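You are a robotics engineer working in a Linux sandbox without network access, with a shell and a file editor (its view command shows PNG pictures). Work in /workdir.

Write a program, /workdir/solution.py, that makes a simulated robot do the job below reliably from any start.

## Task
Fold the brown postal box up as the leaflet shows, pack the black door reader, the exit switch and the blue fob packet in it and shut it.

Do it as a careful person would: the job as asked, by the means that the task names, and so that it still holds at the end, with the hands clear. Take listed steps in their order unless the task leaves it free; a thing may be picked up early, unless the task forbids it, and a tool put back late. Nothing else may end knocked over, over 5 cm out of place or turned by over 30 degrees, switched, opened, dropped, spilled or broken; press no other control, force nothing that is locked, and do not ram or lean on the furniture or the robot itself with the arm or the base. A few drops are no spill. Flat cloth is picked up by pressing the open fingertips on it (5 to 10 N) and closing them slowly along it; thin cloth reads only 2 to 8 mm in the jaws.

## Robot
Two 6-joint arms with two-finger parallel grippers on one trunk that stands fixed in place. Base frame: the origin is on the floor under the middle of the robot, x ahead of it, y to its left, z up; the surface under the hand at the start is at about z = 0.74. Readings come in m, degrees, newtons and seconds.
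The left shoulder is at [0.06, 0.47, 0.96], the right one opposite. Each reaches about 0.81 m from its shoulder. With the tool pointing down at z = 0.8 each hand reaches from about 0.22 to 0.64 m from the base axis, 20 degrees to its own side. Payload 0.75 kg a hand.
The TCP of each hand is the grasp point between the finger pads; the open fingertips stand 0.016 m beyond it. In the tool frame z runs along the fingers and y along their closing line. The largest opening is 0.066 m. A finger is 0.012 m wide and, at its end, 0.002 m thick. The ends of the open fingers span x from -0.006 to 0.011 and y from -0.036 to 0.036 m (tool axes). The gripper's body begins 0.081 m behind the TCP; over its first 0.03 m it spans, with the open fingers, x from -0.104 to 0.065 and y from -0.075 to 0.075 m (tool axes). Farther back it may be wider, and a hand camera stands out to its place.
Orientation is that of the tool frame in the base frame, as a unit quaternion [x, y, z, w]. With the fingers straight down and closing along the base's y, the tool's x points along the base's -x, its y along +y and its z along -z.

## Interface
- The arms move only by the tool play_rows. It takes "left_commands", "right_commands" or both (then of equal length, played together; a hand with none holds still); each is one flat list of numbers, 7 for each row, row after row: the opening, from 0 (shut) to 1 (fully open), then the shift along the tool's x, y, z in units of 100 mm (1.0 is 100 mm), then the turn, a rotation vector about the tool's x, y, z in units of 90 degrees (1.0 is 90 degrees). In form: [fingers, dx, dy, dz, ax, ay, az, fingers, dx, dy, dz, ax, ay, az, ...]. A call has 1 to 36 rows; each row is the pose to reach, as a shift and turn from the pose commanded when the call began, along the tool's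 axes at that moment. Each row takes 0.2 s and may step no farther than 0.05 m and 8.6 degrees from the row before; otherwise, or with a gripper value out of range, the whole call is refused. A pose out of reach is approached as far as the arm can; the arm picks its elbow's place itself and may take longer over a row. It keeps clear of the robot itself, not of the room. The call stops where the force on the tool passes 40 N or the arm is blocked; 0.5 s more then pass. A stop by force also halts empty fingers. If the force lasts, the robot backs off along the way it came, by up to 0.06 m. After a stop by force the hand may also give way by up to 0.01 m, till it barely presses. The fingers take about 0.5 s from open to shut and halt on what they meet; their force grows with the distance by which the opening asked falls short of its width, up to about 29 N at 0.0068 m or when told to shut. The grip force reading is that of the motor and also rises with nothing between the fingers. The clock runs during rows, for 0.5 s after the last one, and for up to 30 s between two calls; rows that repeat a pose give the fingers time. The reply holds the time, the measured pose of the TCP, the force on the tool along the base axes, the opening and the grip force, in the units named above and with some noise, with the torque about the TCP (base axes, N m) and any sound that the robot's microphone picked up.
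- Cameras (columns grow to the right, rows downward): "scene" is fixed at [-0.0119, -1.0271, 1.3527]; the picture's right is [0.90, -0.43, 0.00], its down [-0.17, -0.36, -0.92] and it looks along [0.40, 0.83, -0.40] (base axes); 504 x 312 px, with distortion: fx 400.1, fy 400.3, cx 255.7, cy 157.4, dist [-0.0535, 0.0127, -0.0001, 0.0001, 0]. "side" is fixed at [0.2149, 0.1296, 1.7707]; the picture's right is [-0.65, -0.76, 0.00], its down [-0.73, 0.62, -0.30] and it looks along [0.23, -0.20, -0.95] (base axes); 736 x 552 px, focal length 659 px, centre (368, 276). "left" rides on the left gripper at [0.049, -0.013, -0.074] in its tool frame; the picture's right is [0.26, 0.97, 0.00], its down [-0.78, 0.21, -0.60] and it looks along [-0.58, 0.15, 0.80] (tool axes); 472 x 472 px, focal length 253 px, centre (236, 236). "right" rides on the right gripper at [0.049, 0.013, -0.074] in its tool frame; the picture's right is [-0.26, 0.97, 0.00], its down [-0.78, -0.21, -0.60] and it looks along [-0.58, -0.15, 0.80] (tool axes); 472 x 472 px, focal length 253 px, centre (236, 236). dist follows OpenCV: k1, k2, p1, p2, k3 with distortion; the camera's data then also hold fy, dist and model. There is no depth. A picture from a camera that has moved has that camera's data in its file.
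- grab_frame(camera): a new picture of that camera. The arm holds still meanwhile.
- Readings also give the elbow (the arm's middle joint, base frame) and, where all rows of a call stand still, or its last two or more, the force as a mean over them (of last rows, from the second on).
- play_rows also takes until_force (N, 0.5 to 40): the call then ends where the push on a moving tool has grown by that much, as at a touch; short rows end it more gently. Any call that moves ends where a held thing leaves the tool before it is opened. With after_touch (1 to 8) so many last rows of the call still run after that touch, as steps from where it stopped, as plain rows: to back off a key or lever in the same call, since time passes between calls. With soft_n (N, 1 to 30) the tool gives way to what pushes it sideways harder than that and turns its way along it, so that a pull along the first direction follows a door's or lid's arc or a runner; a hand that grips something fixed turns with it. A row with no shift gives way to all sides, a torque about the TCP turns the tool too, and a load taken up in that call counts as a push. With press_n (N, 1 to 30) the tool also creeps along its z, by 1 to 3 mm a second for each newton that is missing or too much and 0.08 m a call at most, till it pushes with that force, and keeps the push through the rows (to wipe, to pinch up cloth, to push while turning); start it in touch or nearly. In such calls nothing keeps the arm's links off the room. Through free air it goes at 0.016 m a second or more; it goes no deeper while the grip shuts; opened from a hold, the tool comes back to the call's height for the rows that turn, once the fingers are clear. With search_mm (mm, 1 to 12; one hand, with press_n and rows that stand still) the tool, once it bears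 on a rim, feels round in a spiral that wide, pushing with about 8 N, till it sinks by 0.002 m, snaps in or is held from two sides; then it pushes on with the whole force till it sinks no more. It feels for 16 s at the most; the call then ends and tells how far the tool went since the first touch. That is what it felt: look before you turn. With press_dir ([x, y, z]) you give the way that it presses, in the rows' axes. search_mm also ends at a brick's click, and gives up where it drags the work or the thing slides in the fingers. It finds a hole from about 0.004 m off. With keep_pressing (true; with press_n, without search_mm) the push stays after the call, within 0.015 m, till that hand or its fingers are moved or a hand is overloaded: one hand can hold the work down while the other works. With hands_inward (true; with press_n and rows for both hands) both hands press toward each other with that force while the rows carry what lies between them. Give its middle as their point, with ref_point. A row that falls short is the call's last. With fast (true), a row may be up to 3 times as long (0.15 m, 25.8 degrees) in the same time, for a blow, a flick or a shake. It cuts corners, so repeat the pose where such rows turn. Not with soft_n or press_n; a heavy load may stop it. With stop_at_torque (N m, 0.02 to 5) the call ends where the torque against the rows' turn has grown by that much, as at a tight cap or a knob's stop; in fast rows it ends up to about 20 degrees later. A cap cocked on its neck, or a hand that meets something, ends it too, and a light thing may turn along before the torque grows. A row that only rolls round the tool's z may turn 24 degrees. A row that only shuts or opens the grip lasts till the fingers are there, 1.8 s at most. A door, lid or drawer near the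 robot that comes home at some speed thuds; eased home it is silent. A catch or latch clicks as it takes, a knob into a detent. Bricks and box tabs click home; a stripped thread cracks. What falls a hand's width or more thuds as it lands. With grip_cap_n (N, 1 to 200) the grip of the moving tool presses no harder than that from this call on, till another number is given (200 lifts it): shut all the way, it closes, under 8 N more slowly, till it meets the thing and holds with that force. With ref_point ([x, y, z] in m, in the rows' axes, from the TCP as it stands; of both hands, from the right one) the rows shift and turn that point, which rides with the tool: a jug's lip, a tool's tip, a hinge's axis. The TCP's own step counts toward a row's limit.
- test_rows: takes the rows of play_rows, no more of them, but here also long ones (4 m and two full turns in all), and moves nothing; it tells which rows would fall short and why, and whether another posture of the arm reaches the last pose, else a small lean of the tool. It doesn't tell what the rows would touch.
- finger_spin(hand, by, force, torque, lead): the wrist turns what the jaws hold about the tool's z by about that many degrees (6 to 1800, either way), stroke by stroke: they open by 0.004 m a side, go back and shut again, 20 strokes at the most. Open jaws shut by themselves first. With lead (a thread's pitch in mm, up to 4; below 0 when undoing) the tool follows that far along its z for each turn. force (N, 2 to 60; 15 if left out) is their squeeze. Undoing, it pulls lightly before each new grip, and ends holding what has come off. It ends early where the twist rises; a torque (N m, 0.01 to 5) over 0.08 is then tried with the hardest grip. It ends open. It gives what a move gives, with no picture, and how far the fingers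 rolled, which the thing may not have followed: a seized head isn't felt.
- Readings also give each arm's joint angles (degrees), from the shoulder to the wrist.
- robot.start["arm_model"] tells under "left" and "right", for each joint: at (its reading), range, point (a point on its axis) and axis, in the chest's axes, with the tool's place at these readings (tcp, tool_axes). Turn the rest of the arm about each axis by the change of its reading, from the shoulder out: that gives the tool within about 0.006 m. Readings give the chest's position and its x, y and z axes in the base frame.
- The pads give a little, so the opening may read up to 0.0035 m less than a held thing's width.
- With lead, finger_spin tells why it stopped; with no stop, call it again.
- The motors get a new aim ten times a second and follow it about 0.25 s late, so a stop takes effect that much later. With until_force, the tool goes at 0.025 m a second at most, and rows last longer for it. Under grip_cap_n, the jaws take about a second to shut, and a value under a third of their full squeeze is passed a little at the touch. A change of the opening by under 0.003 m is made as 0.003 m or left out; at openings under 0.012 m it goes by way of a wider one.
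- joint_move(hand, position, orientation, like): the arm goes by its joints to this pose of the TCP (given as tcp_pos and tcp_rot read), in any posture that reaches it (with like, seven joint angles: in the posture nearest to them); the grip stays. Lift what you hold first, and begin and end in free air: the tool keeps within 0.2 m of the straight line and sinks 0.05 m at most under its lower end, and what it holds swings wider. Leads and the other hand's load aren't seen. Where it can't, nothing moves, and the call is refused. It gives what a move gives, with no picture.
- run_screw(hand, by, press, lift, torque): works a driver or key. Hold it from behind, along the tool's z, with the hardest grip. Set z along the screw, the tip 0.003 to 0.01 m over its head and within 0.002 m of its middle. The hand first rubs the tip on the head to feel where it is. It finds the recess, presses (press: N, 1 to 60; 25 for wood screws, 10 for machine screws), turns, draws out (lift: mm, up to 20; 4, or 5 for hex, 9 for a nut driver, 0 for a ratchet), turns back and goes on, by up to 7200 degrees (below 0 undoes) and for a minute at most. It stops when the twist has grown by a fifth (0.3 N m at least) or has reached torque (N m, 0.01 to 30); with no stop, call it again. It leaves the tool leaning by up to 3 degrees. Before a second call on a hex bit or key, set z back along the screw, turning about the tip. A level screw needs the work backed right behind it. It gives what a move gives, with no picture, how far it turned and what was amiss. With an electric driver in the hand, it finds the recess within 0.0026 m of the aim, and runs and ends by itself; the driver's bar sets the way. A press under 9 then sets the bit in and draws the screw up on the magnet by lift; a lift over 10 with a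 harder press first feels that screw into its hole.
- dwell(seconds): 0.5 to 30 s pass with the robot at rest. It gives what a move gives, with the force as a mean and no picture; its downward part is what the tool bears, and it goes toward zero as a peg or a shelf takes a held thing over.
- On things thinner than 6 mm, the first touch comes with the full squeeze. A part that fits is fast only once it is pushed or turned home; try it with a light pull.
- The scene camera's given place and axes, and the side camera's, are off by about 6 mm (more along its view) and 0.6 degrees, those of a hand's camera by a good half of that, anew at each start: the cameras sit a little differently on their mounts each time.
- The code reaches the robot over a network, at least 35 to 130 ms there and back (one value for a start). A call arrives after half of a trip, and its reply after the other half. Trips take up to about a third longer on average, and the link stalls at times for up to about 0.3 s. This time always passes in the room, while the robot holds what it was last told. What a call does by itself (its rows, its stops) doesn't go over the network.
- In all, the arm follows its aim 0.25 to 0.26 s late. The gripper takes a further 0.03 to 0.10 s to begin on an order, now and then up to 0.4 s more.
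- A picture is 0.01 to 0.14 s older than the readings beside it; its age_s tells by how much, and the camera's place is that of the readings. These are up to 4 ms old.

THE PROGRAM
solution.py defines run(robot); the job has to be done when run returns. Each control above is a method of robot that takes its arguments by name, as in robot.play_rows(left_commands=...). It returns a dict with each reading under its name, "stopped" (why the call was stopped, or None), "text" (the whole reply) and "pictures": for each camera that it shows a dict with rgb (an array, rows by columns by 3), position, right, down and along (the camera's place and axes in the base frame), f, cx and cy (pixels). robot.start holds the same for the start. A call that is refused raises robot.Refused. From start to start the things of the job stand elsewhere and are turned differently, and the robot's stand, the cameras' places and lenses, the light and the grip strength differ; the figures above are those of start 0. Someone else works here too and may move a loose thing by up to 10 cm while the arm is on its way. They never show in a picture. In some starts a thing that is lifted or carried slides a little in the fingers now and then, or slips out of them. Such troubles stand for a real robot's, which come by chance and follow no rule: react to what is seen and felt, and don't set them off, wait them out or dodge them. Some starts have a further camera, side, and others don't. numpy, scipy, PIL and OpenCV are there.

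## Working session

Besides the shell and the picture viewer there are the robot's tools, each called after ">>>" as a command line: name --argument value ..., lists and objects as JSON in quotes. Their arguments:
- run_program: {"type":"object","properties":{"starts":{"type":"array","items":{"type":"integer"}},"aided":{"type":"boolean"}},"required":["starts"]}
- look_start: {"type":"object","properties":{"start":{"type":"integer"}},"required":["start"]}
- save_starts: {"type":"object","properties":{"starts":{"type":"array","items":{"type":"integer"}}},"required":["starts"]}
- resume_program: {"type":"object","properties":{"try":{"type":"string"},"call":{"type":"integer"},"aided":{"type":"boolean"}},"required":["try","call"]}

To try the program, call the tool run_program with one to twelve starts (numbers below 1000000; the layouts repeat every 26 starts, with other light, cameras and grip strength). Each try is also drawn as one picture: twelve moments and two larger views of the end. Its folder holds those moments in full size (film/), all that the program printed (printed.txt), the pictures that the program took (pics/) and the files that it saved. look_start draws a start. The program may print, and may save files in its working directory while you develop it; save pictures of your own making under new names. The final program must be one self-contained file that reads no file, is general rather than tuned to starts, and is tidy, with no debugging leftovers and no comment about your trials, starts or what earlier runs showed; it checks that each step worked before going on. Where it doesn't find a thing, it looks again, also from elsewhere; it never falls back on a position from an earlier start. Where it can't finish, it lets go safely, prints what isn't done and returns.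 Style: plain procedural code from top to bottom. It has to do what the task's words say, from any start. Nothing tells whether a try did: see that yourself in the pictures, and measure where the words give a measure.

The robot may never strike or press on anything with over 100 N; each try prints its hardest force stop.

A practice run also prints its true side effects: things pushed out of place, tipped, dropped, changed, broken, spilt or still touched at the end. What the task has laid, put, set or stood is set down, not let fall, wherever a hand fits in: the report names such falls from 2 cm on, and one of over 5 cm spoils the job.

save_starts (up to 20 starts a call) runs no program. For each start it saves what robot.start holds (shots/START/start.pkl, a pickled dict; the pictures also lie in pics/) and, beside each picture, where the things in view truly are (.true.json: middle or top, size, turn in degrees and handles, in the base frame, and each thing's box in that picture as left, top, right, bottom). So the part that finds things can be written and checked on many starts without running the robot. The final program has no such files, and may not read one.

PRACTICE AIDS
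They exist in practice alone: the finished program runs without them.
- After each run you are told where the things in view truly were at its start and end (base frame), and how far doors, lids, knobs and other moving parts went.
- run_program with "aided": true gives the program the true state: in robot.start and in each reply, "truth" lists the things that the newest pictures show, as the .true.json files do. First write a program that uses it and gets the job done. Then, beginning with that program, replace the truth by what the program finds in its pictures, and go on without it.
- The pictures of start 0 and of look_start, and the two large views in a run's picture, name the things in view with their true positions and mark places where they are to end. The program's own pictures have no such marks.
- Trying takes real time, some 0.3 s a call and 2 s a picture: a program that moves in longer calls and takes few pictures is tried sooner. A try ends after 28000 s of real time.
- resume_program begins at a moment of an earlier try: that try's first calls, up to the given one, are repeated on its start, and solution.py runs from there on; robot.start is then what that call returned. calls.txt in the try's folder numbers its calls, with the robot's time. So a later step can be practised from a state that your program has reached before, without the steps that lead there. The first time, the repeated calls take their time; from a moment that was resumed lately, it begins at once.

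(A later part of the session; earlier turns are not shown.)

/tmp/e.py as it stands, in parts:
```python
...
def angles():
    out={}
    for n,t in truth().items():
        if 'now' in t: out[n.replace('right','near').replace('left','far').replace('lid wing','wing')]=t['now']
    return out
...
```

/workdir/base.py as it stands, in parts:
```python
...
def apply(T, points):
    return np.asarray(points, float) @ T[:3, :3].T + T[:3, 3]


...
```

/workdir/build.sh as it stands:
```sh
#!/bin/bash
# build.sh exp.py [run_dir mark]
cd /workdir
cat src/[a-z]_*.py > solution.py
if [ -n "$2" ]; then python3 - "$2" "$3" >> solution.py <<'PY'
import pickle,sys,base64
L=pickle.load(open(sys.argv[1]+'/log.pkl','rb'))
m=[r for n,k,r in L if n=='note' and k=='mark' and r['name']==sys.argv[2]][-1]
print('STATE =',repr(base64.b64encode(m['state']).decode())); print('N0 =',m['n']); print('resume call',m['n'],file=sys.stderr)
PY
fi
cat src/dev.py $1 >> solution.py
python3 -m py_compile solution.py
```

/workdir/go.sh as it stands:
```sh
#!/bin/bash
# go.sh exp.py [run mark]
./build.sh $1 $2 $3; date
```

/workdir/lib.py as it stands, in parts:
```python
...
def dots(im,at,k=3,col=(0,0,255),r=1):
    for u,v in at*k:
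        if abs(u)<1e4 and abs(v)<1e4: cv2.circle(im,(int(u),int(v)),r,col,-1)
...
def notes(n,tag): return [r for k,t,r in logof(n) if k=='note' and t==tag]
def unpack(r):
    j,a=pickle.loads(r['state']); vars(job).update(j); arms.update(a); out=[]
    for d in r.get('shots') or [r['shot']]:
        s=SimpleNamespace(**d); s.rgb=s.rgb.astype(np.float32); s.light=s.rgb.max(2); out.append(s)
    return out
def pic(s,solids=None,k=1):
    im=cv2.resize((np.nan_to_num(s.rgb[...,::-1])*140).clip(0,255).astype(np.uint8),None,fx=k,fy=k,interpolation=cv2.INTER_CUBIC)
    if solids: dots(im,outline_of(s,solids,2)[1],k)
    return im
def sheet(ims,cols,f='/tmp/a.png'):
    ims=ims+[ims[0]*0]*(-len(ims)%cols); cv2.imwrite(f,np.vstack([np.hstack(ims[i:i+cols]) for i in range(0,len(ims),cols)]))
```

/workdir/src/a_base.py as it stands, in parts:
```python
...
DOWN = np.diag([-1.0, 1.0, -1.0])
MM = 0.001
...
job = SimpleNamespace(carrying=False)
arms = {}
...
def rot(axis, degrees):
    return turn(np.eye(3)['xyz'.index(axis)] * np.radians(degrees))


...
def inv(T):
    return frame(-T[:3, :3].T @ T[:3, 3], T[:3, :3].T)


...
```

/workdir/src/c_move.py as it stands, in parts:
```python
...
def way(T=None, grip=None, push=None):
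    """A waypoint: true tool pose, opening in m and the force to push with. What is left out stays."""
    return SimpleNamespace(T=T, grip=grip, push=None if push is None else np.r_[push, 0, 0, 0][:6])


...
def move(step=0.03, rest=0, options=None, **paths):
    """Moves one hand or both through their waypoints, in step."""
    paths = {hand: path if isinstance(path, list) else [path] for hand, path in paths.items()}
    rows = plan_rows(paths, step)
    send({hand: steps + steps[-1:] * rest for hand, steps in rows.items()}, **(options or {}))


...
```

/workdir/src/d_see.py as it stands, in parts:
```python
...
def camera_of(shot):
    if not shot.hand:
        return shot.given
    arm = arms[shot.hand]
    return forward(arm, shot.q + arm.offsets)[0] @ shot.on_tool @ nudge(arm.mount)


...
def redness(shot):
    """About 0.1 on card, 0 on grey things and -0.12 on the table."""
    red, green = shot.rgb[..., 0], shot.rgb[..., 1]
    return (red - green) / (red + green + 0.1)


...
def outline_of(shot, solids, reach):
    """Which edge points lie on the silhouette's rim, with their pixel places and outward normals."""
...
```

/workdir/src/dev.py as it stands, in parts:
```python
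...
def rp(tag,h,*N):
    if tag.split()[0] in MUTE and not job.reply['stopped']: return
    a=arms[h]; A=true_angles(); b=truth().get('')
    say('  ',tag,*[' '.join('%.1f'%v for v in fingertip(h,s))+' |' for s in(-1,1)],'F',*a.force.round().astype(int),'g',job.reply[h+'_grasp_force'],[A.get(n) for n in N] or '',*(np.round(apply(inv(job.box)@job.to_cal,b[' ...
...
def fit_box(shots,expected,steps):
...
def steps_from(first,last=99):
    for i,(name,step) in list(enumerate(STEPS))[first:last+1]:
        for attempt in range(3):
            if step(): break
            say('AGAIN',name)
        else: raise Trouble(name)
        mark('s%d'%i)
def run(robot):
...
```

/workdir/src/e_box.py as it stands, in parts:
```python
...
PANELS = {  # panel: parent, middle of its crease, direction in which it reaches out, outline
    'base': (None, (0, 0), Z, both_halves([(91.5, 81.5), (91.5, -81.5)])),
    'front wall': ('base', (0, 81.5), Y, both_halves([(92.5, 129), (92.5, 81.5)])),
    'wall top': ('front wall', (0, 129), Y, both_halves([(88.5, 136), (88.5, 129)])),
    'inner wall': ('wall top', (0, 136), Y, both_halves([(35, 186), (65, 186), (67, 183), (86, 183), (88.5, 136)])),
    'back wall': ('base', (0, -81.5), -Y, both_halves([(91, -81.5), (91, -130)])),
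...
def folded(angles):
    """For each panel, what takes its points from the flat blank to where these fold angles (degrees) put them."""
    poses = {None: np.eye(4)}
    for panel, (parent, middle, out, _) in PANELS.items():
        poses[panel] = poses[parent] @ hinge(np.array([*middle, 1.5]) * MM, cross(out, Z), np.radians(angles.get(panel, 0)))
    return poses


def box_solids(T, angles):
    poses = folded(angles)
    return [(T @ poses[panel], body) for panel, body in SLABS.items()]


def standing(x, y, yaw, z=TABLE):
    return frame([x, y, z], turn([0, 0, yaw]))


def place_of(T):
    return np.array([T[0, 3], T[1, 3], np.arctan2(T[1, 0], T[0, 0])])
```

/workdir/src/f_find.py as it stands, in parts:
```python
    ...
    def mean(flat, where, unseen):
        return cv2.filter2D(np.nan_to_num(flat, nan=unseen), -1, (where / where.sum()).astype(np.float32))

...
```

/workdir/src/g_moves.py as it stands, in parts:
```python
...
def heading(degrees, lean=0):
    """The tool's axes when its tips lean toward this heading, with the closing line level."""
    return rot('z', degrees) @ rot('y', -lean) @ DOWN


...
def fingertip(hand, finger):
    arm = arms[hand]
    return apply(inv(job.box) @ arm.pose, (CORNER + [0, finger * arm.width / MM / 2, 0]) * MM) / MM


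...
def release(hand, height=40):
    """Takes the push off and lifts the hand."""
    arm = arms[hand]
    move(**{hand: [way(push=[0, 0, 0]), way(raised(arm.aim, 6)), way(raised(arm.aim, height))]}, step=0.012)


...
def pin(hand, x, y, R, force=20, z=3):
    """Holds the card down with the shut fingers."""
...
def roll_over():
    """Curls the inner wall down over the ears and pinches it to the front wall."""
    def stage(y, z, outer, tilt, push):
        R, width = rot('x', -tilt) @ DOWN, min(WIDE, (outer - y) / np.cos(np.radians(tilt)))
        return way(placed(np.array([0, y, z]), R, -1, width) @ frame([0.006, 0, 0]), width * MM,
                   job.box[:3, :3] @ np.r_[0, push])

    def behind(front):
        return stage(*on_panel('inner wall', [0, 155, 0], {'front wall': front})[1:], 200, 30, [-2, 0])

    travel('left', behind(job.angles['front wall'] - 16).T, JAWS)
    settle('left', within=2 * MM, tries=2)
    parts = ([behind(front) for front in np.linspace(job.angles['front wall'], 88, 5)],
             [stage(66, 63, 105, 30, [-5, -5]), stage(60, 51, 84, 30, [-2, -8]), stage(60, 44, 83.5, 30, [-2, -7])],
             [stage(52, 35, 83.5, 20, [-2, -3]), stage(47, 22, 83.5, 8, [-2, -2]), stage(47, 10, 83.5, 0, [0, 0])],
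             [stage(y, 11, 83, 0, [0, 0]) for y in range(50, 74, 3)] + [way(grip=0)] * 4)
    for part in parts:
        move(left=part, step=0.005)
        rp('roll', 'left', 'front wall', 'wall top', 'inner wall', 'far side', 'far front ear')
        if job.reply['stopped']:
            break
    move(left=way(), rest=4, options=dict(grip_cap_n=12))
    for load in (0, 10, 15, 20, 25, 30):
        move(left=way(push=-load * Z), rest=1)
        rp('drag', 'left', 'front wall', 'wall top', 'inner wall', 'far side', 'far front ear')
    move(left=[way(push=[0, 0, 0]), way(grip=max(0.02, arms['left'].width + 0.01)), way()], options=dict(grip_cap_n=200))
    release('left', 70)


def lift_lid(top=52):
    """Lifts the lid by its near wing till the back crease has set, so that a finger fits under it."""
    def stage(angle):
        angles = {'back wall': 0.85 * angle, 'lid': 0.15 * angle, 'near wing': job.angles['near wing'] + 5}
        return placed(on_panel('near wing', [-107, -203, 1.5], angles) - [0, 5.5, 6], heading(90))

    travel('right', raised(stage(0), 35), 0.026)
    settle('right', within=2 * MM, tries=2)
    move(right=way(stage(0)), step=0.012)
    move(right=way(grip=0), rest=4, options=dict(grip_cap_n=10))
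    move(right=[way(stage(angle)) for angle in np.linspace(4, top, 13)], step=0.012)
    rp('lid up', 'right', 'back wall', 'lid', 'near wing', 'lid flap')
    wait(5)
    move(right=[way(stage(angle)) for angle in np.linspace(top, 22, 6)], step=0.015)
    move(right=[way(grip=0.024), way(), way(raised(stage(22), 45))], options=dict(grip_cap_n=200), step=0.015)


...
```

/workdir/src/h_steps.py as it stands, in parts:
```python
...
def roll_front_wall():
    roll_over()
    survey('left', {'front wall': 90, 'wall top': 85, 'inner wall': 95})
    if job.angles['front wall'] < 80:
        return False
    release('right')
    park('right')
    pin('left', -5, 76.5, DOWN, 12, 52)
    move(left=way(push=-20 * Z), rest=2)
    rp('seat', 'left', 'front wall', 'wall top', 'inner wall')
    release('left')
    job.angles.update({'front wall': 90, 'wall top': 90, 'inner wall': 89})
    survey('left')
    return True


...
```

```bash
cd /workdir && cat runs/056*/out.txt
```

```text
[209]    roll -5.2 75.9 75.4 | -4.2 132.8 42.5 | F -2 1 2 g 0.0 [86.5, 3.2, 24.8, 84.8, 89.8] 0 -1 1  
[210]    roll -5.8 55.4 45.0 | -5.6 80.1 30.6 | F -2 2 10 g 1.9 [90.7, 66.4, 47.0, 86.4, 94.9] 0 -1 1  
[211]    roll -2.9 45.5 13.4 | -2.6 81.3 13.5 | F -1 1 4 g 1.3 [90.5, 96.9, 46.6, 90.3, 92.5] 0 -1 1  
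[212]    roll -2.1 71.4 14.3 | -2.1 79.7 14.3 | F 2 -2 -3 g 31.1 [90.0, 70.6, 109.5, 90.3, 89.6] 0 -2 1  
[214]    drag -2.3 71.4 14.3 | -2.3 79.9 14.3 | F 2 -2 -4 g 14.9 [90.0, 70.6, 109.5, 90.3, 89.6] 0 -2 1  
[215]    drag -2.3 71.3 14.1 | -2.2 79.8 14.1 | F 2 -3 7 g 14.8 [89.9, 70.8, 109.3, 90.3, 89.6] 0 -2 1  
[216]    drag -2.2 71.4 13.8 | -2.2 79.9 13.8 | F 2 -3 15 g 14.0 [89.9, 72.0, 108.2, 90.3, 89.6] 0 -2 1  
[217]    drag -2.4 71.0 12.7 | -2.4 79.7 12.6 | F 3 -1 17 g 12.6 [89.6, 80.1, 100.3, 90.3, 89.6] 0 -2 1  
[218] heard click, click
[218]    drag -3.4 71.0 10.6 | -3.3 80.0 10.6 | F 5 -4 18 g 13.8 [89.6, 80.3, 100.2, 90.3, 89.6] 0 -2 1  
[219]    drag -5.8 71.3 5.5 | -5.8 80.3 5.5 | F 8 -6 15 g 13.2 [89.6, 80.3, 100.2, 90.3, 89.6] 0 -2 1  
[221]    after -5.4 68.3 81.0 | -5.4 88.5 81.0 | F 1 0 -2 g 0.0 [89.5, 79.5, 99.5] 0 -2 1  
[225]    seat -4.7 77.5 50.8 | -4.7 77.5 50.8 | F -2 2 15 g 24.4 [90.0, 79.6, 99.4] 0 -2 1  
[226]    seat -4.6 77.0 50.4 | -4.6 77.0 50.4 | F -3 0 32 g 24.6 [90.5, 79.6, 99.4] 0 -2 1  
[227]    off -4.5 77.0 88.9 | -4.5 77.0 88.9 | F -1 -1 -2 g 25.0 [89.5, 79.7, 99.3] 0 -2 1  
```

```bash
cd /workdir && python3 - <<'E'
s=open('src/g_moves.py').read()
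a=s.index("    move(left=way(), rest=4, options=dict(grip_cap_n=12))"); b=s.index("def lift_lid")
s=s[:a]+"""    move(left=way(), rest=2, options=dict(grip_cap_n=13))
    height = fingertip('left', 0)[2]
    for load in (16, 21, 26, 31):
        if job.reply['stopped'] or fingertip('left', 0)[2] < height - 3.5:
            break
        move(left=way(push=-load * Z), rest=1)
        rp('drag', 'left', 'front wall', 'wall top', 'inner wall', 'far side', 'far front ear')
    move(left=[way(push=[0, 0, 0]), way(grip=max(0.02, arms['left'].width + 0.01)), way()], options=dict(grip_cap_n=200))
    release('left', 70)


"""+s[b:]
open('src/g_moves.py','w').write(s)
s=open('src/h_steps.py').read()
s=s.replace("pin('left', -5, 76.5, DOWN, 12, 52)\n    move(left=way(push=-20 * Z), rest=2)","pin('left', 0, 79, heading(-90, -10), 12, 53)\n    move(left=way(push=-22 * Z), rest=2)")
open('src/h_steps.py','w').write(s)
E
cat > x1.py <<'E'
def main(robot):
    MUTE.update(['press','squeeze','lifted','forked','swept','firm'])
    steps_from(4)
E
./go.sh x1.py runs/054_start27 s3
```

```text
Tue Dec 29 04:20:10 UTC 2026resume call 206
```

>>> resume_program --try "054_start27" --call 206 --aided true

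```text
start 27: the program ran to its end; ended at 871 s after 205 calls; force stops 0; side effects: none; picture: runs/057_start27/film.png
truly, at the start (base frame, m): brown postal box middle [0.35, 0.15, 0.741], turned -180.0 degrees; black door reader middle [0.336, -0.398, 0.757], turned 177.0 degrees; brown postal box inside top [0.35, 0.148, 0.743], turned -180.0 degrees; exit switch middle [0.34, -0.313, 0.757], turned 177.0 degrees; blue fob packet middle [0.344, -0.23, 0.756], turned 177.0 degrees; brown postal box right back ear middle [0.235, 0.044, 0.741], turned to 0.0 degrees (shut 90.0, open 0.0); brown postal box back wall middle [0.35, 0.044, 0.741], turned to -0.0 degrees (shut 90.0, open 0.0); brown postal box right lid wing middle [0.245, -0.06, 0.741], turned to 0.0 degrees (shut 90.0, open 0.0); brown postal box lid middle [0.35, -0.057, 0.741], turned to 0.0 degrees (shut 90.0, open 0.0); order board middle [0.34, -0.308, 0.744], turned 177.0 degrees; brown postal box right side middle [0.234, 0.15, 0.741], turned to 0.0 degrees (shut 90.0, open 0.0); brown postal box left back ear middle [0.465, 0.044, 0.741], turned to 0.0 degrees (shut 90.0, open 0.0); brown postal box left lid wing middle [0.455, -0.06, 0.741], turned to 0.0 degrees (shut 90.0, open 0.0); brown postal box lid flap middle [0.35, -0.153, 0.741], turned to 0.0 degrees (shut 90.0, open 0.0); brown postal box left side middle [0.466, 0.15, 0.741], turned to 0.0 degrees (shut 90.0, open 0.0); brown postal box right front ear middle [0.234, 0.257, 0.741], turned to -0.0 degrees (shut 90.0, open 0.0)
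truly, at the end (base frame, m): brown postal box middle [0.384, 0.055, 0.741], turned 180.0 degrees; black door reader middle [0.383, 0.011, 0.752], turned 179.0 degrees; brown postal box inside top [0.384, 0.054, 0.743], turned 180.0 degrees; exit switch middle [0.34, -0.313, 0.757], turned 177.0 degrees; blue fob packet middle [0.344, -0.23, 0.756], turned 177.0 degrees; brown postal box lid flap middle [0.383, -0.171, 0.89], turned to 73.6 degrees (shut 90.0, open 0.0); brown postal box right lid wing middle [0.296, -0.111, 0.839], turned to 90.4 degrees (shut 90.0, open 0.0); brown postal box lid middle [0.383, -0.121, 0.823], turned to -0.2 degrees (shut 90.0, open 0.0); brown postal box left lid wing middle [0.467, -0.112, 0.839], turned to 100.4 degrees (shut 90.0, open 0.0); brown postal box wall top middle [0.384, 0.134, 0.789], turned to 91.5 degrees (shut 90.0, open 0.0); order board middle [0.34, -0.308, 0.744], turned 177.0 degrees; brown postal box right front ear middle [0.322, 0.134, 0.765], turned to 89.6 degrees (shut 90.0, open 0.0); brown postal box front wall middle [0.384, 0.137, 0.766], turned to 89.4 degrees (shut 90.0, open 0.0); brown postal box inner wall middle [0.384, 0.13, 0.766], turned to 87.6 degrees (shut 90.0, open 0.0); brown postal box left front ear middle [0.446, 0.134, 0.765], turned to 89.6 degrees (shut 90.0, open 0.0); brown postal box right back ear middle [0.319, -0.022, 0.765], turned to 91.5 degrees (shut 90.0, open 0.0)
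truly, parts that move: brown postal box right back ear turns from 90 (shut) to 0 (open) degrees: 0 at the start, 0 to 91.8 on the way, 91.5 at the end; brown postal box back wall turns from 90 (shut) to 0 (open) degrees: -0 at the start, -0.1 to 90.6 on the way, 40.8 at the end; brown postal box right lid wing turns from 90 (shut) to 0 (open) degrees: 0 at the start, 0 to 159.4 on the way, 90.4 at the end; brown postal box lid turns from 90 (shut) to 0 (open) degrees: 0 at the start, -0.7 to 10.1 on the way, -0.2 at the end; brown postal box right side turns from 90 (shut) to 0 (open) degrees: 0 at the start, 0 to 90.3 on the way, 90.3 at the end; brown postal box left back ear turns from 90 (shut) to 0 (open) degrees: 0 at the start, 0 to 91.4 on the way, 91.1 at the end; brown postal box left lid wing turns from 90 (shut) to 0 (open) degrees: 0 at the start, 0 to 172 on the way, 100.4 at the end; brown postal box lid flap turns from 90 (shut) to 0 (open) degrees: 0 at the start, 0 to 125.8 on the way, 73.6 at the end
EXC
```

```bash
cd /workdir && cat runs/057*/out.txt
```

```text
[210]    roll -7.6 75.2 74.7 | -6.8 132.0 42.1 | F -2 2 0 g 0.1 [87.8, 2.8, 23.9, 84.8, 89.8] 0 -1 1  
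[211]    roll -7.0 55.7 44.5 | -6.8 80.3 30.3 | F 0 1 9 g 1.2 [90.7, 68.9, 46.1, 86.8, 94.8] 0 -1 1  
[212]    roll -3.1 45.5 13.4 | -2.9 81.2 13.3 | F -4 2 4 g 1.4 [90.5, 96.5, 47.0, 90.3, 92.5] 0 -1 1  
[213]    roll -2.5 72.0 13.9 | -2.5 80.3 13.9 | F 3 -3 -1 g 26.8 [90.0, 70.6, 109.5, 90.3, 89.6] 0 -1 1  
[215]    drag -2.8 72.0 13.5 | -2.8 80.5 13.5 | F 1 -2 14 g 14.6 [89.8, 74.0, 106.3, 90.3, 89.6] 0 -1 1  
[216]    drag -2.9 71.7 12.3 | -2.9 80.4 12.3 | F 3 -2 18 g 14.0 [89.7, 79.0, 101.4, 90.3, 89.6] 0 -1 1  
[217] heard click, click
[217]    drag -3.0 72.0 10.9 | -3.0 80.8 10.9 | F 3 -4 19 g 15.2 [89.6, 80.4, 100.1, 90.3, 89.6] 0 -1 1  
[218]    drag -6.8 72.1 3.9 | -6.7 80.9 4.0 | F 6 -6 16 g 11.8 [89.6, 80.4, 100.0, 90.3, 89.6] 0 -1 1  
[223] see l [391 200  -1] err [-3.9  1.6  0.9] fw=110(90) wt=85(80) iw=95(99) fs=86(90) q 89 0.048 DISAGREES 
[223] HELPED
[228]    seat 0.7 77.1 50.6 | 0.7 77.1 50.6 | F 1 -1 24 g 24.2 [89.5, 94.9, 84.3] 0 0 2  
[232] see l [392 199  -1] err [-2.6  1.3  0.7] wt=90(95) iw=89(84) q 229 0.045 DISAGREES 
[232] HELPED
[232] MARK s4 t=512
[241] see l [388 170   1] err [-1.1  0.8  0.3] q 253 0.039  
[260] see r [385 170  -1] err [ 0.3 -0.9 -0.1] fw=13(15) q 310 0.021  
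[276] see r [388 174   0] err [ 0.3 -0.9 -0.1] nw=4(16) q 343 0.017  
[292] see r [388 177   0] err [ 0.6 -1.3 -0. ] lf=18(14) q 341 0.019  
[292] MARK bent t=637
[310]    held 58.0 -236.3 19.3 | -7.9 -236.4 19.3 | F 1 0 0 g 0.3 [151.2] 1 -2 2  
[314] see r [390 175   0] err [ 0.4 -0.8  0. ] fw=101(100) q 136 0.018  
[326]    held 7.5 -230.8 12.6 | -55.8 -249.3 12.9 | F -3 -2 2 g 1.1 [159.1] -2 1 2  
[330] see r [389 175   1] err [ 0.3 -0.6 -0. ] nw=97(95) q 109 0.016  
[339]    held 29.5 -262.4 29.0 | 28.4 -198.9 46.5 | F 0 -5 2 g 0.2 [125.8] 0 1 2  
[343] see r [388 176   2] err [-0.4  1.3  0.2] lf=73(74) q 115 0.015  
[344] MARK s5 t=731
[353]    lid up -82.6 -154.8 95.4 | -85.1 -154.8 95.4 | F -5 -9 0 g 11.0 [None, 8.3, 91.0, None] 1 -2 1  
[359] see r [390 175   2] err [ 0.4  0.5 -0.2] bw=15(16) q 168 0.017  
[362]    upright 3.3 -58.7 177.2 | 3.4 -11.8 223.5 | F -4 -6 -1 g 0.0 [90.3, 10.1, None, 100.5, 73.6] -1 -1 1  
[368] see r [390 178   2] err [0.3 3.8 0.1] bw=41(42) q 110 0.021  
[370] MARK s6 t=795
[377] see l [377  56   0] err [ 0.8  1.1 -0. ] nw=95(90) q 213 0.019  
[381] good door reader [ 330. -400.  735.] err [  1.  -1. -13.] 0 q 0.65 52
[384] good door reader [ 328. -398.  743.] err [-2.  0. -5.] 0 q 0.68 43
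[389]    gripped -42.3 -480.7 7.8 | -40.2 -437.3 7.7 | F -8 -3 18 g 9.9  0 -1 1  
[392] JUMP door reader [ 336. -400.  780.] [388.   4. 821.] 178.0 2
[394]    carried 6.2 -64.9 74.0 | 6.2 -21.4 74.1 | F 0 -2 -1 g 9.5  0 -1 1  
[395] JUMP door reader [383.  12. 823.] [384.  12. 763.] 180.0 0
[396]    set down 6.0 -65.6 3.5 | 5.9 -22.1 3.4 | F -2 -2 4 g 9.9  0 -1 1  
[401] good door reader None err False False q 0.55 0
[401] packed door reader seen None true [ -0. -44.  12.] (179.0, 0)
[401] AGAIN pack the door reader
[405] good door reader None err False False q 0.55 0
[408] good door reader None err False False q 0.55 0
[411] good door reader None err False False q 0.55 0
[411] un
    main(L)
    ~~~~^^^
  File "solution.py", line 1336, in main
    steps_from(4)
    ~~~~~~~~~~^^^
  File "solution.py", line 1320, in steps_from
    if step(): break
       ~~~~^^
  File "solution.py", line 1216, in <lambda>
    *((f'pack the {name}', lambda name=name: pack(name)) for name in SLOTS), ('shut the box', shut_box)]
                                             ~~~~^^^^^^
  File "solution.py", line 1181, in pack
    if not pick(name, lean):
           ~~~~^^^^^^^^^^^^
  File "solution.py", line 1154, in pick
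    found = seek(name)
  File "solution.py", line 1138, in seek
    raise Trouble(f'the {name} is not to be seen')
<run_path>.Trouble: the door reader is not to be seen
```

```bash
cd /workdir && cat > /tmp/v.py <<'E'
exec(open('lib.py').read())
ims=[]
for r in notes(57,'fit_box')[:2]+notes(57,'fit_box')[-2:]:
    s=unpack(r)[0]; place,angles,ag=fit_box([s],r['expected'],r['steps'])
    ims.append(pic(s,box_solids(inv(camera_of(s))@place,angles)))
for r in notes(57,'find_good')[:4]:
    s=unpack(r)[0]; ims.append(pic(s))
sheet(ims,4)
E
python3 /tmp/v.py
```

```text
(no output)
```

View /tmp/a.png

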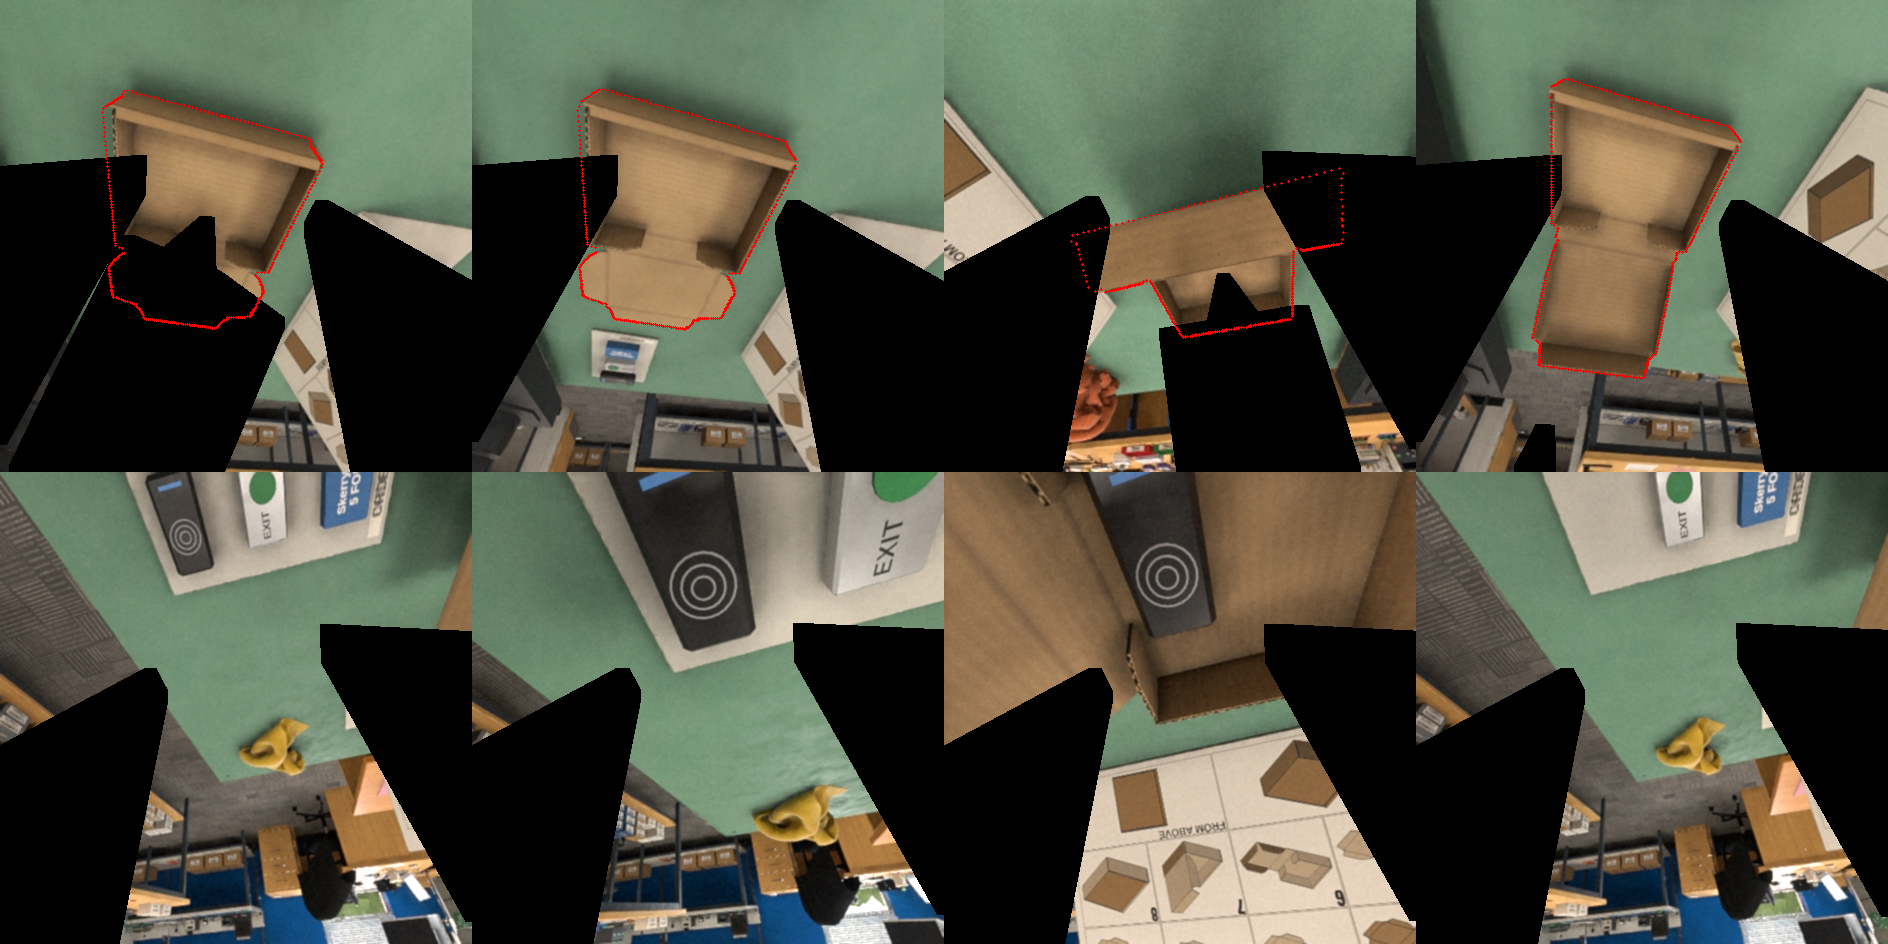

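```bash
cd /workdir && cat >> lib.py <<'E'
def _short(n): return n.replace('brown postal box','').strip().replace('right','near').replace('left','far').replace('lid wing','wing').replace('black ','').replace('blue ','')
def ab(n): return ''.join(w[0] for w in n.split())
def truth_of(r):
    T={_short(t['name']):t for t in r['truth']}; A={n:t['now'] for n,t in T.items() if 'now' in t and n in PANELS}
    P,Q=[],[]; F=folded({**job.angles,**A})
    for n,t in T.items():
        if n=='': P.append([0,0]); Q.append(t['centre'][:2])
        if n in('front wall','back wall','near side','far side','lid','lid flap','wall top','inner wall'):
            P.append(apply(F[n],np.array([*PANELS[n][1],1.5])*MM)[:2]); Q.append(t['pivot'][:2])
    if len(P)<3 or not hasattr(job,'to_cal'): return None,A,T
    P,Q=np.array(P,float),np.array(Q,float)
    p,q=P-P.mean(0),Q-Q.mean(0); yaw=np.arctan2((p[:,0]*q[:,1]-p[:,1]*q[:,0]).sum(),(p*q).sum())
    return job.to_cal@standing(*(Q.mean(0)-rot('z',np.degrees(yaw))[:2,:2]@P.mean(0)),yaw),A,T
E
cat > /tmp/v.py <<'E'
exec(open('lib.py').read())
ims=[]
for r in [notes(57,'fit_box')[1],notes(57,'fit_box')[2]]:
    s=unpack(r)[0]; B,A,T=truth_of(r); print({ab(k):round(v) for k,v in job.angles.items()},{ab(k):v for k,v in A.items()})
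    ims.append(pic(s,box_solids(inv(camera_of(s))@B,{**job.angles,**A}),3)[210:1020,270:1050])
    s.rgb=np.dstack([redness(s)*6+0.8]*3); ims.append(pic(s,None,3)[210:1020,270:1050])
sheet(ims[:2],2)
E
python3 /tmp/v.py
```

```text
{'fw': 0, 'wt': 90, 'iw': 89, 'bw': 0, 'l': 0, 'lf': 0, 'fs': 86, 'ffe': 88, 'fbe': 88, 'ns': 88, 'nfe': 88, 'nbe': 88, 'nw': 0} {'wt': 94.9, 'fw': 89.4, 'iw': 84.3, 'ffe': 89.6, 'nfe': 89.6, 'fs': 90.3, 'ns': 90.3, 'fbe': 91.4, 'nbe': 91.8, 'bw': 0.0}
{'fw': 0, 'wt': 90, 'iw': 89, 'bw': 0, 'l': 0, 'lf': 0, 'fs': 87, 'ffe': 88, 'fbe': 88, 'ns': 88, 'nfe': 88, 'nbe': 88, 'nw': 0} {'wt': 92.7, 'fw': 89.4, 'iw': 86.5, 'nfe': 89.6, 'ffe': 89.6, 'ns': 90.3, 'fs': 90.3, 'nbe': 91.7, 'fbe': 91.3, 'bw': -0.0}
```

View /tmp/a.png

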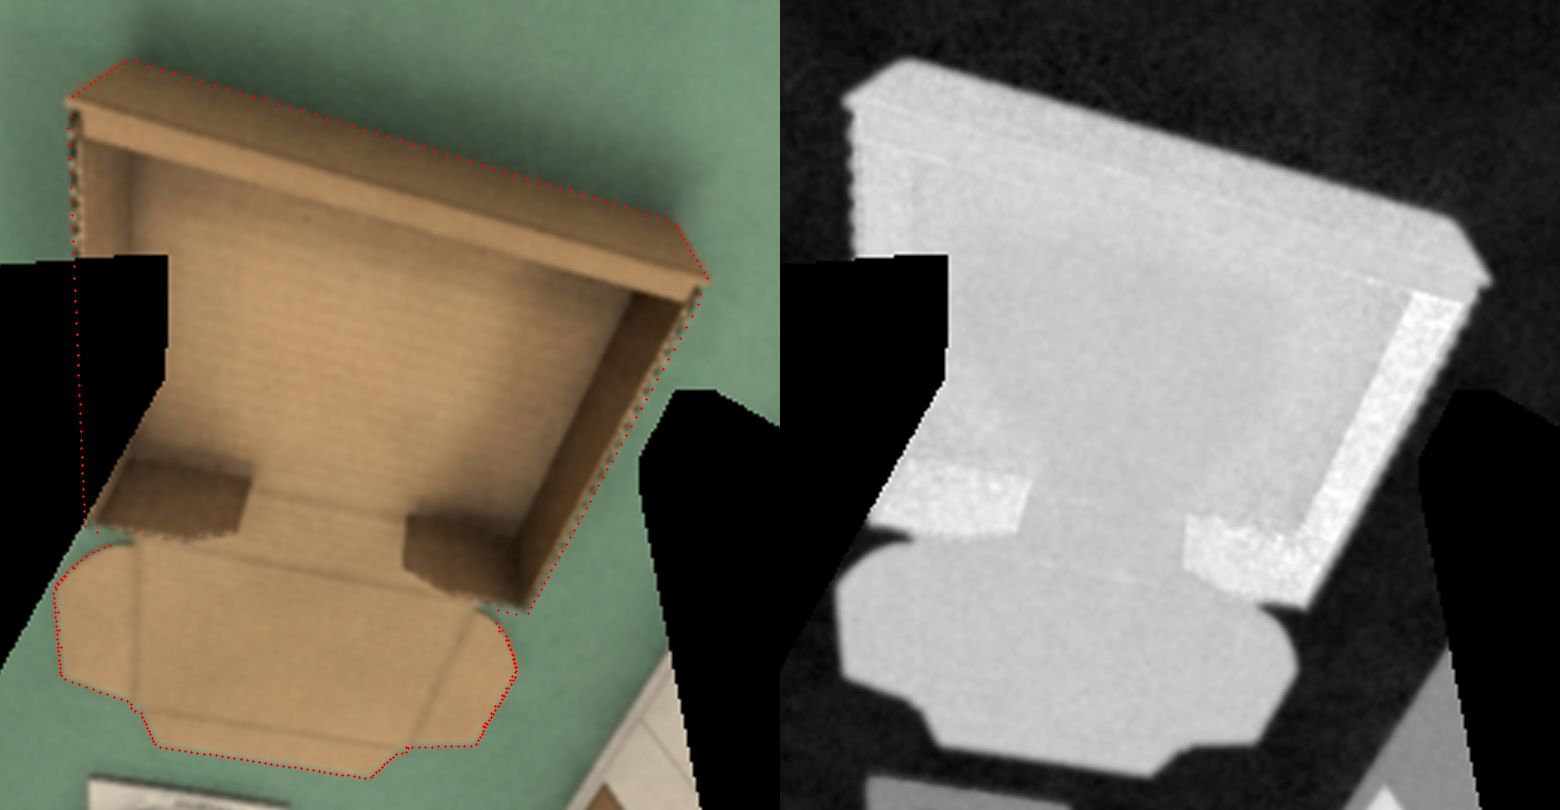

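```bash
cd /workdir && cat > ev.py <<'E'
# python3 ev.py run... : offline check of fit_box on logged notes
exec(open('lib.py').read()); import time
rows=[]
for d in sys.argv[1:]:
  for d in sorted(glob.glob(f'runs/{d}*')):
    L=pickle.load(open(d+'/log.pkl','rb'))
    for k,t,r in L:
        if k!='note' or t!='fit_box': continue
        S=unpack(r); B,A,T=truth_of(r)
        if B is None or r['steps'][0]==15: continue
        job.angles={p:job.angles.get(p,0) for p in PANELS if p!='base'}
        job.angles.update({p:v for p,v in A.items() if p not in r['expected'] and abs(v-job.angles[p])>3})
        t0=time.time(); place,ang,ok=fit_box(S,r['expected'],r['steps']); t0=time.time()-t0
        off=(place_of(place)-place_of(B))*[1000,1000,57.3]
        bad=np.abs(off*[1,1,2]).max()>2.5 or not ok or any(abs(ang[p]-A[p])>4 for p in r['expected'] if p in A)
        rows.append([*off,t0])
        if bad or '-v' in sys.argv: print(d[5:],r['n'],off.round(1),*[f'{ab(p)}={ang[p]:.0f}({A.get(p,np.nan):.0f})' for p in r['expected']],np.round(job.quality,3),'' if ok else 'NO')
rows=np.array(rows); print(len(rows),'median abs',np.median(np.abs(rows),0),'p90',np.percentile(np.abs(rows),90,axis=0))
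E
python3 ev.py 054 057
```

```text
054_start27 114 [-0.1  0.8  0.1] fs=95(94) ffe=-39(-40) fbe=-25(-40) [140.     0.03] 
054_start27 129 [ 0.3 -1.9  0.5] ns=92(92) nfe=-29(-31) nbe=-25(-31) [159.     0.03] 
054_start27 191 [0.2 1.2 0. ] iw=10(21) [202.     0.02] 
054_start27 217 [-0.5 14.   0. ] fw=67(52) wt=85(50) iw=95(63) [90.    0.04] NO
054_start27 227 [-0.1 18.1  0. ] fw=70(51) wt=85(18) iw=95(68) [79.    0.03] 
054_start27 237 [-0.3  8.  -0.3] fw=61(51) wt=-2(19) iw=93(67) [95.    0.03] 
054_start31 4 [ 12.5 -17.5   1.6] [132.     0.02] 
054_start31 130 [ 0.5 -2.8  0.3] ns=112(154) nfe=-1(-59) nbe=-25(-61) [143.     0.03] 
054_start31 155 [-0.5 -0.2  0.2] nfe=88(-41) [216.     0.02] 
054_start31 167 [ 1.6 -2.4 -0.1] nbe=88(-30) [223.     0.03] 
054_start31 180 [-23.3 -25.8  16.7] fbe=88(-2) [8.   0.23] NO
054_start31 277 [ 0.1  0.2 -0.2] fw=90(90) wt=85(70) iw=95(108) [125.     0.03] 
054_start31 321 [ 1.2 -1.1 -0.1] fw=8(16) [234.     0.02] 
054_start31 351 [ 1.3 -1.4 -0.2] nw=5(16) [313.     0.02] 
054_start31 369 [ 1.2 -0.  -0.2] lf=7(16) [309.     0.02] 
054_start31 453 [  2.1 -46.5   0.1] [73.    0.02] 
054_start31 469 [-2.5  0.9 -0.2] [182.     0.03] 
054_start50 4 [ 3.8  3.7 -4.4] [108.     0.02] 
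054_start50 107 [-0.2 -0.1 -0. ] ns=10(15) [254.     0.02] 
054_start50 129 [ 0.3 -0.9 -0.1] fs=96(95) ffe=-41(-41) fbe=-24(-41) [125.     0.03] 
054_start50 145 [ 0.2 -0.4  0.1] ns=112(154) nfe=-2(-59) nbe=-25(-62) [166.     0.04] 
057_start27 223 [-0.2  1.1  0.1] fw=89(90) wt=85(80) iw=95(99) [129.     0.03] 
057_start27 276 [ 0.4 -0.9 -0.1] nw=3(16) [335.     0.02] 
057_start27 368 [0.3 3.8 0.2] bw=41(42) [115.     0.02] 
68 median abs [0.41 0.99 0.12 0.1 ] p90 [1.91 3.74 0.28 0.15]
```

```bash
cd /workdir && cat > vw.py <<'E'
# python3 vw.py run:n ... : fitted (red) and true (blue) outlines
exec(open('lib.py').read())
ims=[]
for a in sys.argv[1:]:
    d,n=a.split(':')
    for r in notes(d+'*','fit_box'):
        if r['n']!=int(n): continue
        S=unpack(r); B,A,T=truth_of(r); job.angles={p:job.angles.get(p,0) for p in PANELS if p!='base'}
        place,ang,ok=fit_box(S,r['expected'],r['steps'])
        for s in S:
            back=inv(camera_of(s)); im=pic(s,box_solids(back@place,ang))
            if B is not None: dots(im,outline_of(s,box_solids(back@B,{**job.angles,**r['expected'],**A}),2)[1],1,(255,0,0))
            cv2.putText(im,a,(5,465),0,.5,(255,255,255)); ims.append(im)
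sheet(ims,min(4,len(ims)))
E
python3 vw.py 054_start31:453 057:276 054_start27:191 054_start27:217 054_start31:130 054_start31:4 054_start31:321 054_start27:114; tail -32 runs/054_start31/out.txt | cut -c1-170
```

```text
[437]    upright 2.4 -56.4 181.5 | 2.9 -9.9 228.2 | F -4 -6 0 g 0.1 [90.5, 10.7, None, 96.9, 75.4] -1 0 1  
[443] see r [395 184  -3] err [ 1.6 -1.6 -0.8] fw=51(46) bw=42(42) q 102 0.028  
[445] MARK s6 t=946
[453] see l [371  98   4] err [  1.5 -49.   -0.5] bw=42(20) nw=97(91) q 64 0.040  
[453] HELPED
[461] see l [370  72   3] err [-2.5  4.1 -0.2] fw=51(46) bw=20(2) nbe=88(80) nw=97(91) q 146 0.055 DISAGREES 
[461] HELPED
[469] see l [369  53   3] err [-3.1  4.  -0.5] fw=51(46) nw=96(91) q 197 0.029  
[473] good door reader None err False False q 0.55 0
[476] good door reader None err False False q 0.55 0
[479] good door reader None err False False q 0.55 0
[479] un
    main(L)
    ~~~~^^^
  File "solution.py", line 1327, in main
    steps_from(0)
    ~~~~~~~~~~^^^
  File "solution.py", line 1311, in steps_from
    if step(): break
       ~~~~^^
  File "solution.py", line 1209, in <lambda>
    *((f'pack the {name}', lambda name=name: pack(name)) for name in SLOTS), ('shut the box', shut_box)]
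                                             ~~~~^^^^^^
  File "solution.py", line 1174, in pack
    if not pick(name, lean):
           ~~~~^^^^^^^^^^^^
  File "solution.py", line 1147, in pick
    found = seek(name)
  File "solution.py", line 1131, in seek
    raise Trouble(f'the {name} is not to be seen')
<run_path>.Trouble: the door reader is not to be seen
```

View /tmp/a.png

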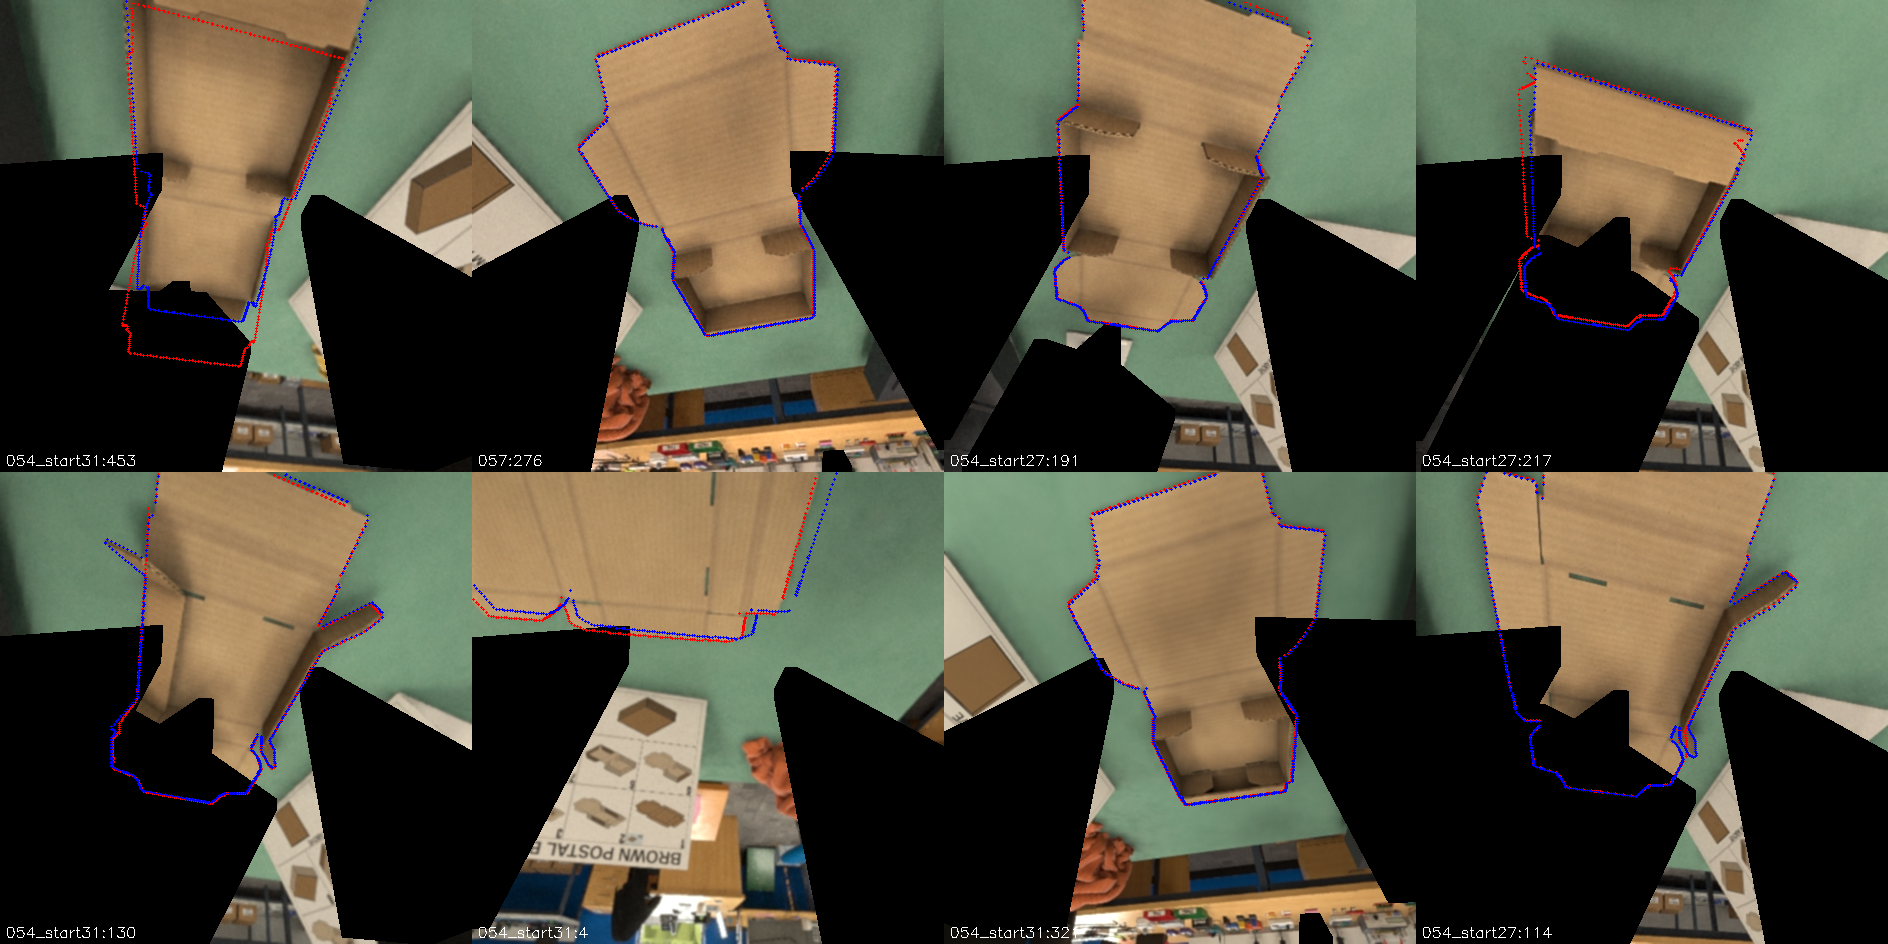

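```bash
cd /workdir && python3 - <<'E'
import pickle,numpy as np
D=pickle.load(open('layouts.pkl','rb'))
for k,v in D.items() if isinstance(D,dict) else enumerate(D):
    f=lambda n:'%4.0f %4.0f'%tuple(np.array(v[n]['centre'][:2])*1000) if n in v else '   -    -'
    print('%2d'%k,'box',f('brown postal box'),'| rd',f('black door reader'),'sw',f('exit switch'),'fob',f('blue fob packet'),'yaw',v.get('black door reader',{}).get('yaw'),v.get('order board',{}).get('size'))
E
python3 -c "
import json;d=json.load(open('/workdir/shots/0/pics/000_side.true.json'))
for t in (d if isinstance(d,list) else d['things']):
    if 'box ' not in t['name'] or 'inside' in t['name']: print(t)
" 2>&1 | cut -c1-300
```

```text
 0 box  500  200 | rd  563 -262 sw  478 -264 fob  395 -266 yaw -89.0 [0.14, 0.26, 0.008]
 1 box  350  150 | rd  336 -398 sw  340 -313 fob  344 -230 yaw 177.0 [0.14, 0.26, 0.008]
 2 box  400  200 | rd  482 -244 sw  401 -269 fob  322 -293 yaw -73.0 [0.14, 0.26, 0.008]
 3 box  450   50 | rd  522 -401 sw  437 -401 fob  354 -400 yaw -90.0 [0.14, 0.26, 0.008]
 4 box  350  100 | rd  435 -419 sw  355 -392 fob  276 -365 yaw -109.0 [0.14, 0.26, 0.008]
 5 box  350  150 | rd  241 -305 sw  325 -318 fob  407 -330 yaw 81.0 None
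 6 box  450  100 | rd  522 -362 sw  437 -360 fob  354 -359 yaw -91.0 [0.14, 0.26, 0.008]
 7 box  350  100 | rd  453 -353 sw  368 -351 fob  285 -348 yaw -92.0 [0.14, 0.26, 0.008]
 8 box  350   50 | rd  425 -371 sw  341 -380 fob  258 -389 yaw -84.0 None
 9 box  400  150 | rd  469 -346 sw  387 -323 fob  307 -301 yaw -106.0 [0.14, 0.26, 0.008]
10 box  450  150 | rd  536 -307 sw  452 -298 fob  369 -289 yaw -96.0 [0.14, 0.26, 0.008]
11 box  395   96 | rd  488 -347 sw  403 -348 fob  320 -349 yaw -89.0 [0.14, 0.26, 0.008]
12 box  500  200 | rd  564 -238 sw  483 -263 fob  403 -288 yaw -72.0 [0.14, 0.26, 0.008]
13 box  400  100 | rd  460 -322 sw  376 -333 fob  294 -344 yaw -82.0 [0.14, 0.26, 0.008]
14 box  450  100 | rd  424 -474 sw  413 -389 fob  403 -307 yaw -173.0 [0.14, 0.26, 0.008]
15 box  500  200 | rd  567 -272 sw  482 -262 fob  400 -252 yaw -97.0 [0.14, 0.26, 0.008]
16 box  450  100 | rd  335 -323 sw  419 -336 fob  501 -349 yaw 81.0 [0.14, 0.26, 0.008]
17 box  400  150 | rd  483 -304 sw  401 -327 fob  321 -349 yaw -74.0 [0.14, 0.26, 0.008]
18 box  400  200 | rd  469 -258 sw  386 -278 fob  305 -297 yaw -76.0 [0.14, 0.26, 0.008]
19 box  450   50 | rd  513 -363 sw  430 -384 fob  350 -405 yaw -75.0 [0.14, 0.26, 0.008]
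20 box  450   50 | rd  511 -414 sw  433 -381 fob  356 -349 yaw -113.0 [0.14, 0.26, 0.008]
21 box  500  200 | rd  587 -252 sw  502 -256 fob  420 -259 yaw -88.0 [0.14, 0.26, 0.008]
22 box  450  150 | rd  512 -274 sw  427 -279 fob  344 -284 yaw -86.0 [0.14, 0.26, 0.008]
23 box  450   50 | rd  523 -376 sw  440 -394 fob  359 -411 yaw -78.0 [0.14, 0.26, 0.008]
24 box  350   50 | rd  426 -418 sw  341 -422 fob  258 -425 yaw -88.0 [0.14, 0.26, 0.008]
25 box  400  100 | rd  508 -394 sw  424 -381 fob  342 -368 yaw -99.0 [0.14, 0.26, 0.008]
{'name': 'brown postal box', 'centre': [0.5, 0.2, 0.741], 'size': [0.183, 0.163, 0.003], 'yaw': -180.0, 'tilt': 0, 'foot_top_z': [0.74, 0.743], 'box': [143, 300, 278, 457]}
{'name': 'black door reader', 'centre': [0.563, -0.262, 0.757], 'size': [0.09, 0.044, 0.018], 'yaw': -89.0, 'tilt': 0, 'foot_top_z': [0.748, 0.766], 'box': [387, 147, 441, 196]}
{'name': 'brown postal box inside', 'top': [0.5, 0.198, 0.743], 'size': [0.156, 0.126], 'yaw': -180.0}
{'name': 'exit switch', 'centre': [0.478, -0.264, 0.757], 'size': [0.07, 0.044, 0.018], 'yaw': -89.0, 'tilt': 0, 'foot_top_z': [0.748, 0.766], 'box': [425, 183, 472, 228]}
{'name': 'blue fob packet', 'centre': [0.395, -0.266, 0.756], 'size': [0.07, 0.045, 0.017], 'yaw': -89.0, 'tilt': 0, 'foot_top_z': [0.748, 0.765], 'box': [458, 216, 509, 264]}
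{'name': 'order board', 'centre': [0.473, -0.264, 0.744], 'size': [0.14, 0.26, 0.008], 'yaw': -89.0, 'tilt': 0, 'foot_top_z': [0.74, 0.748], 'box': [368, 135, 534, 291]}
```

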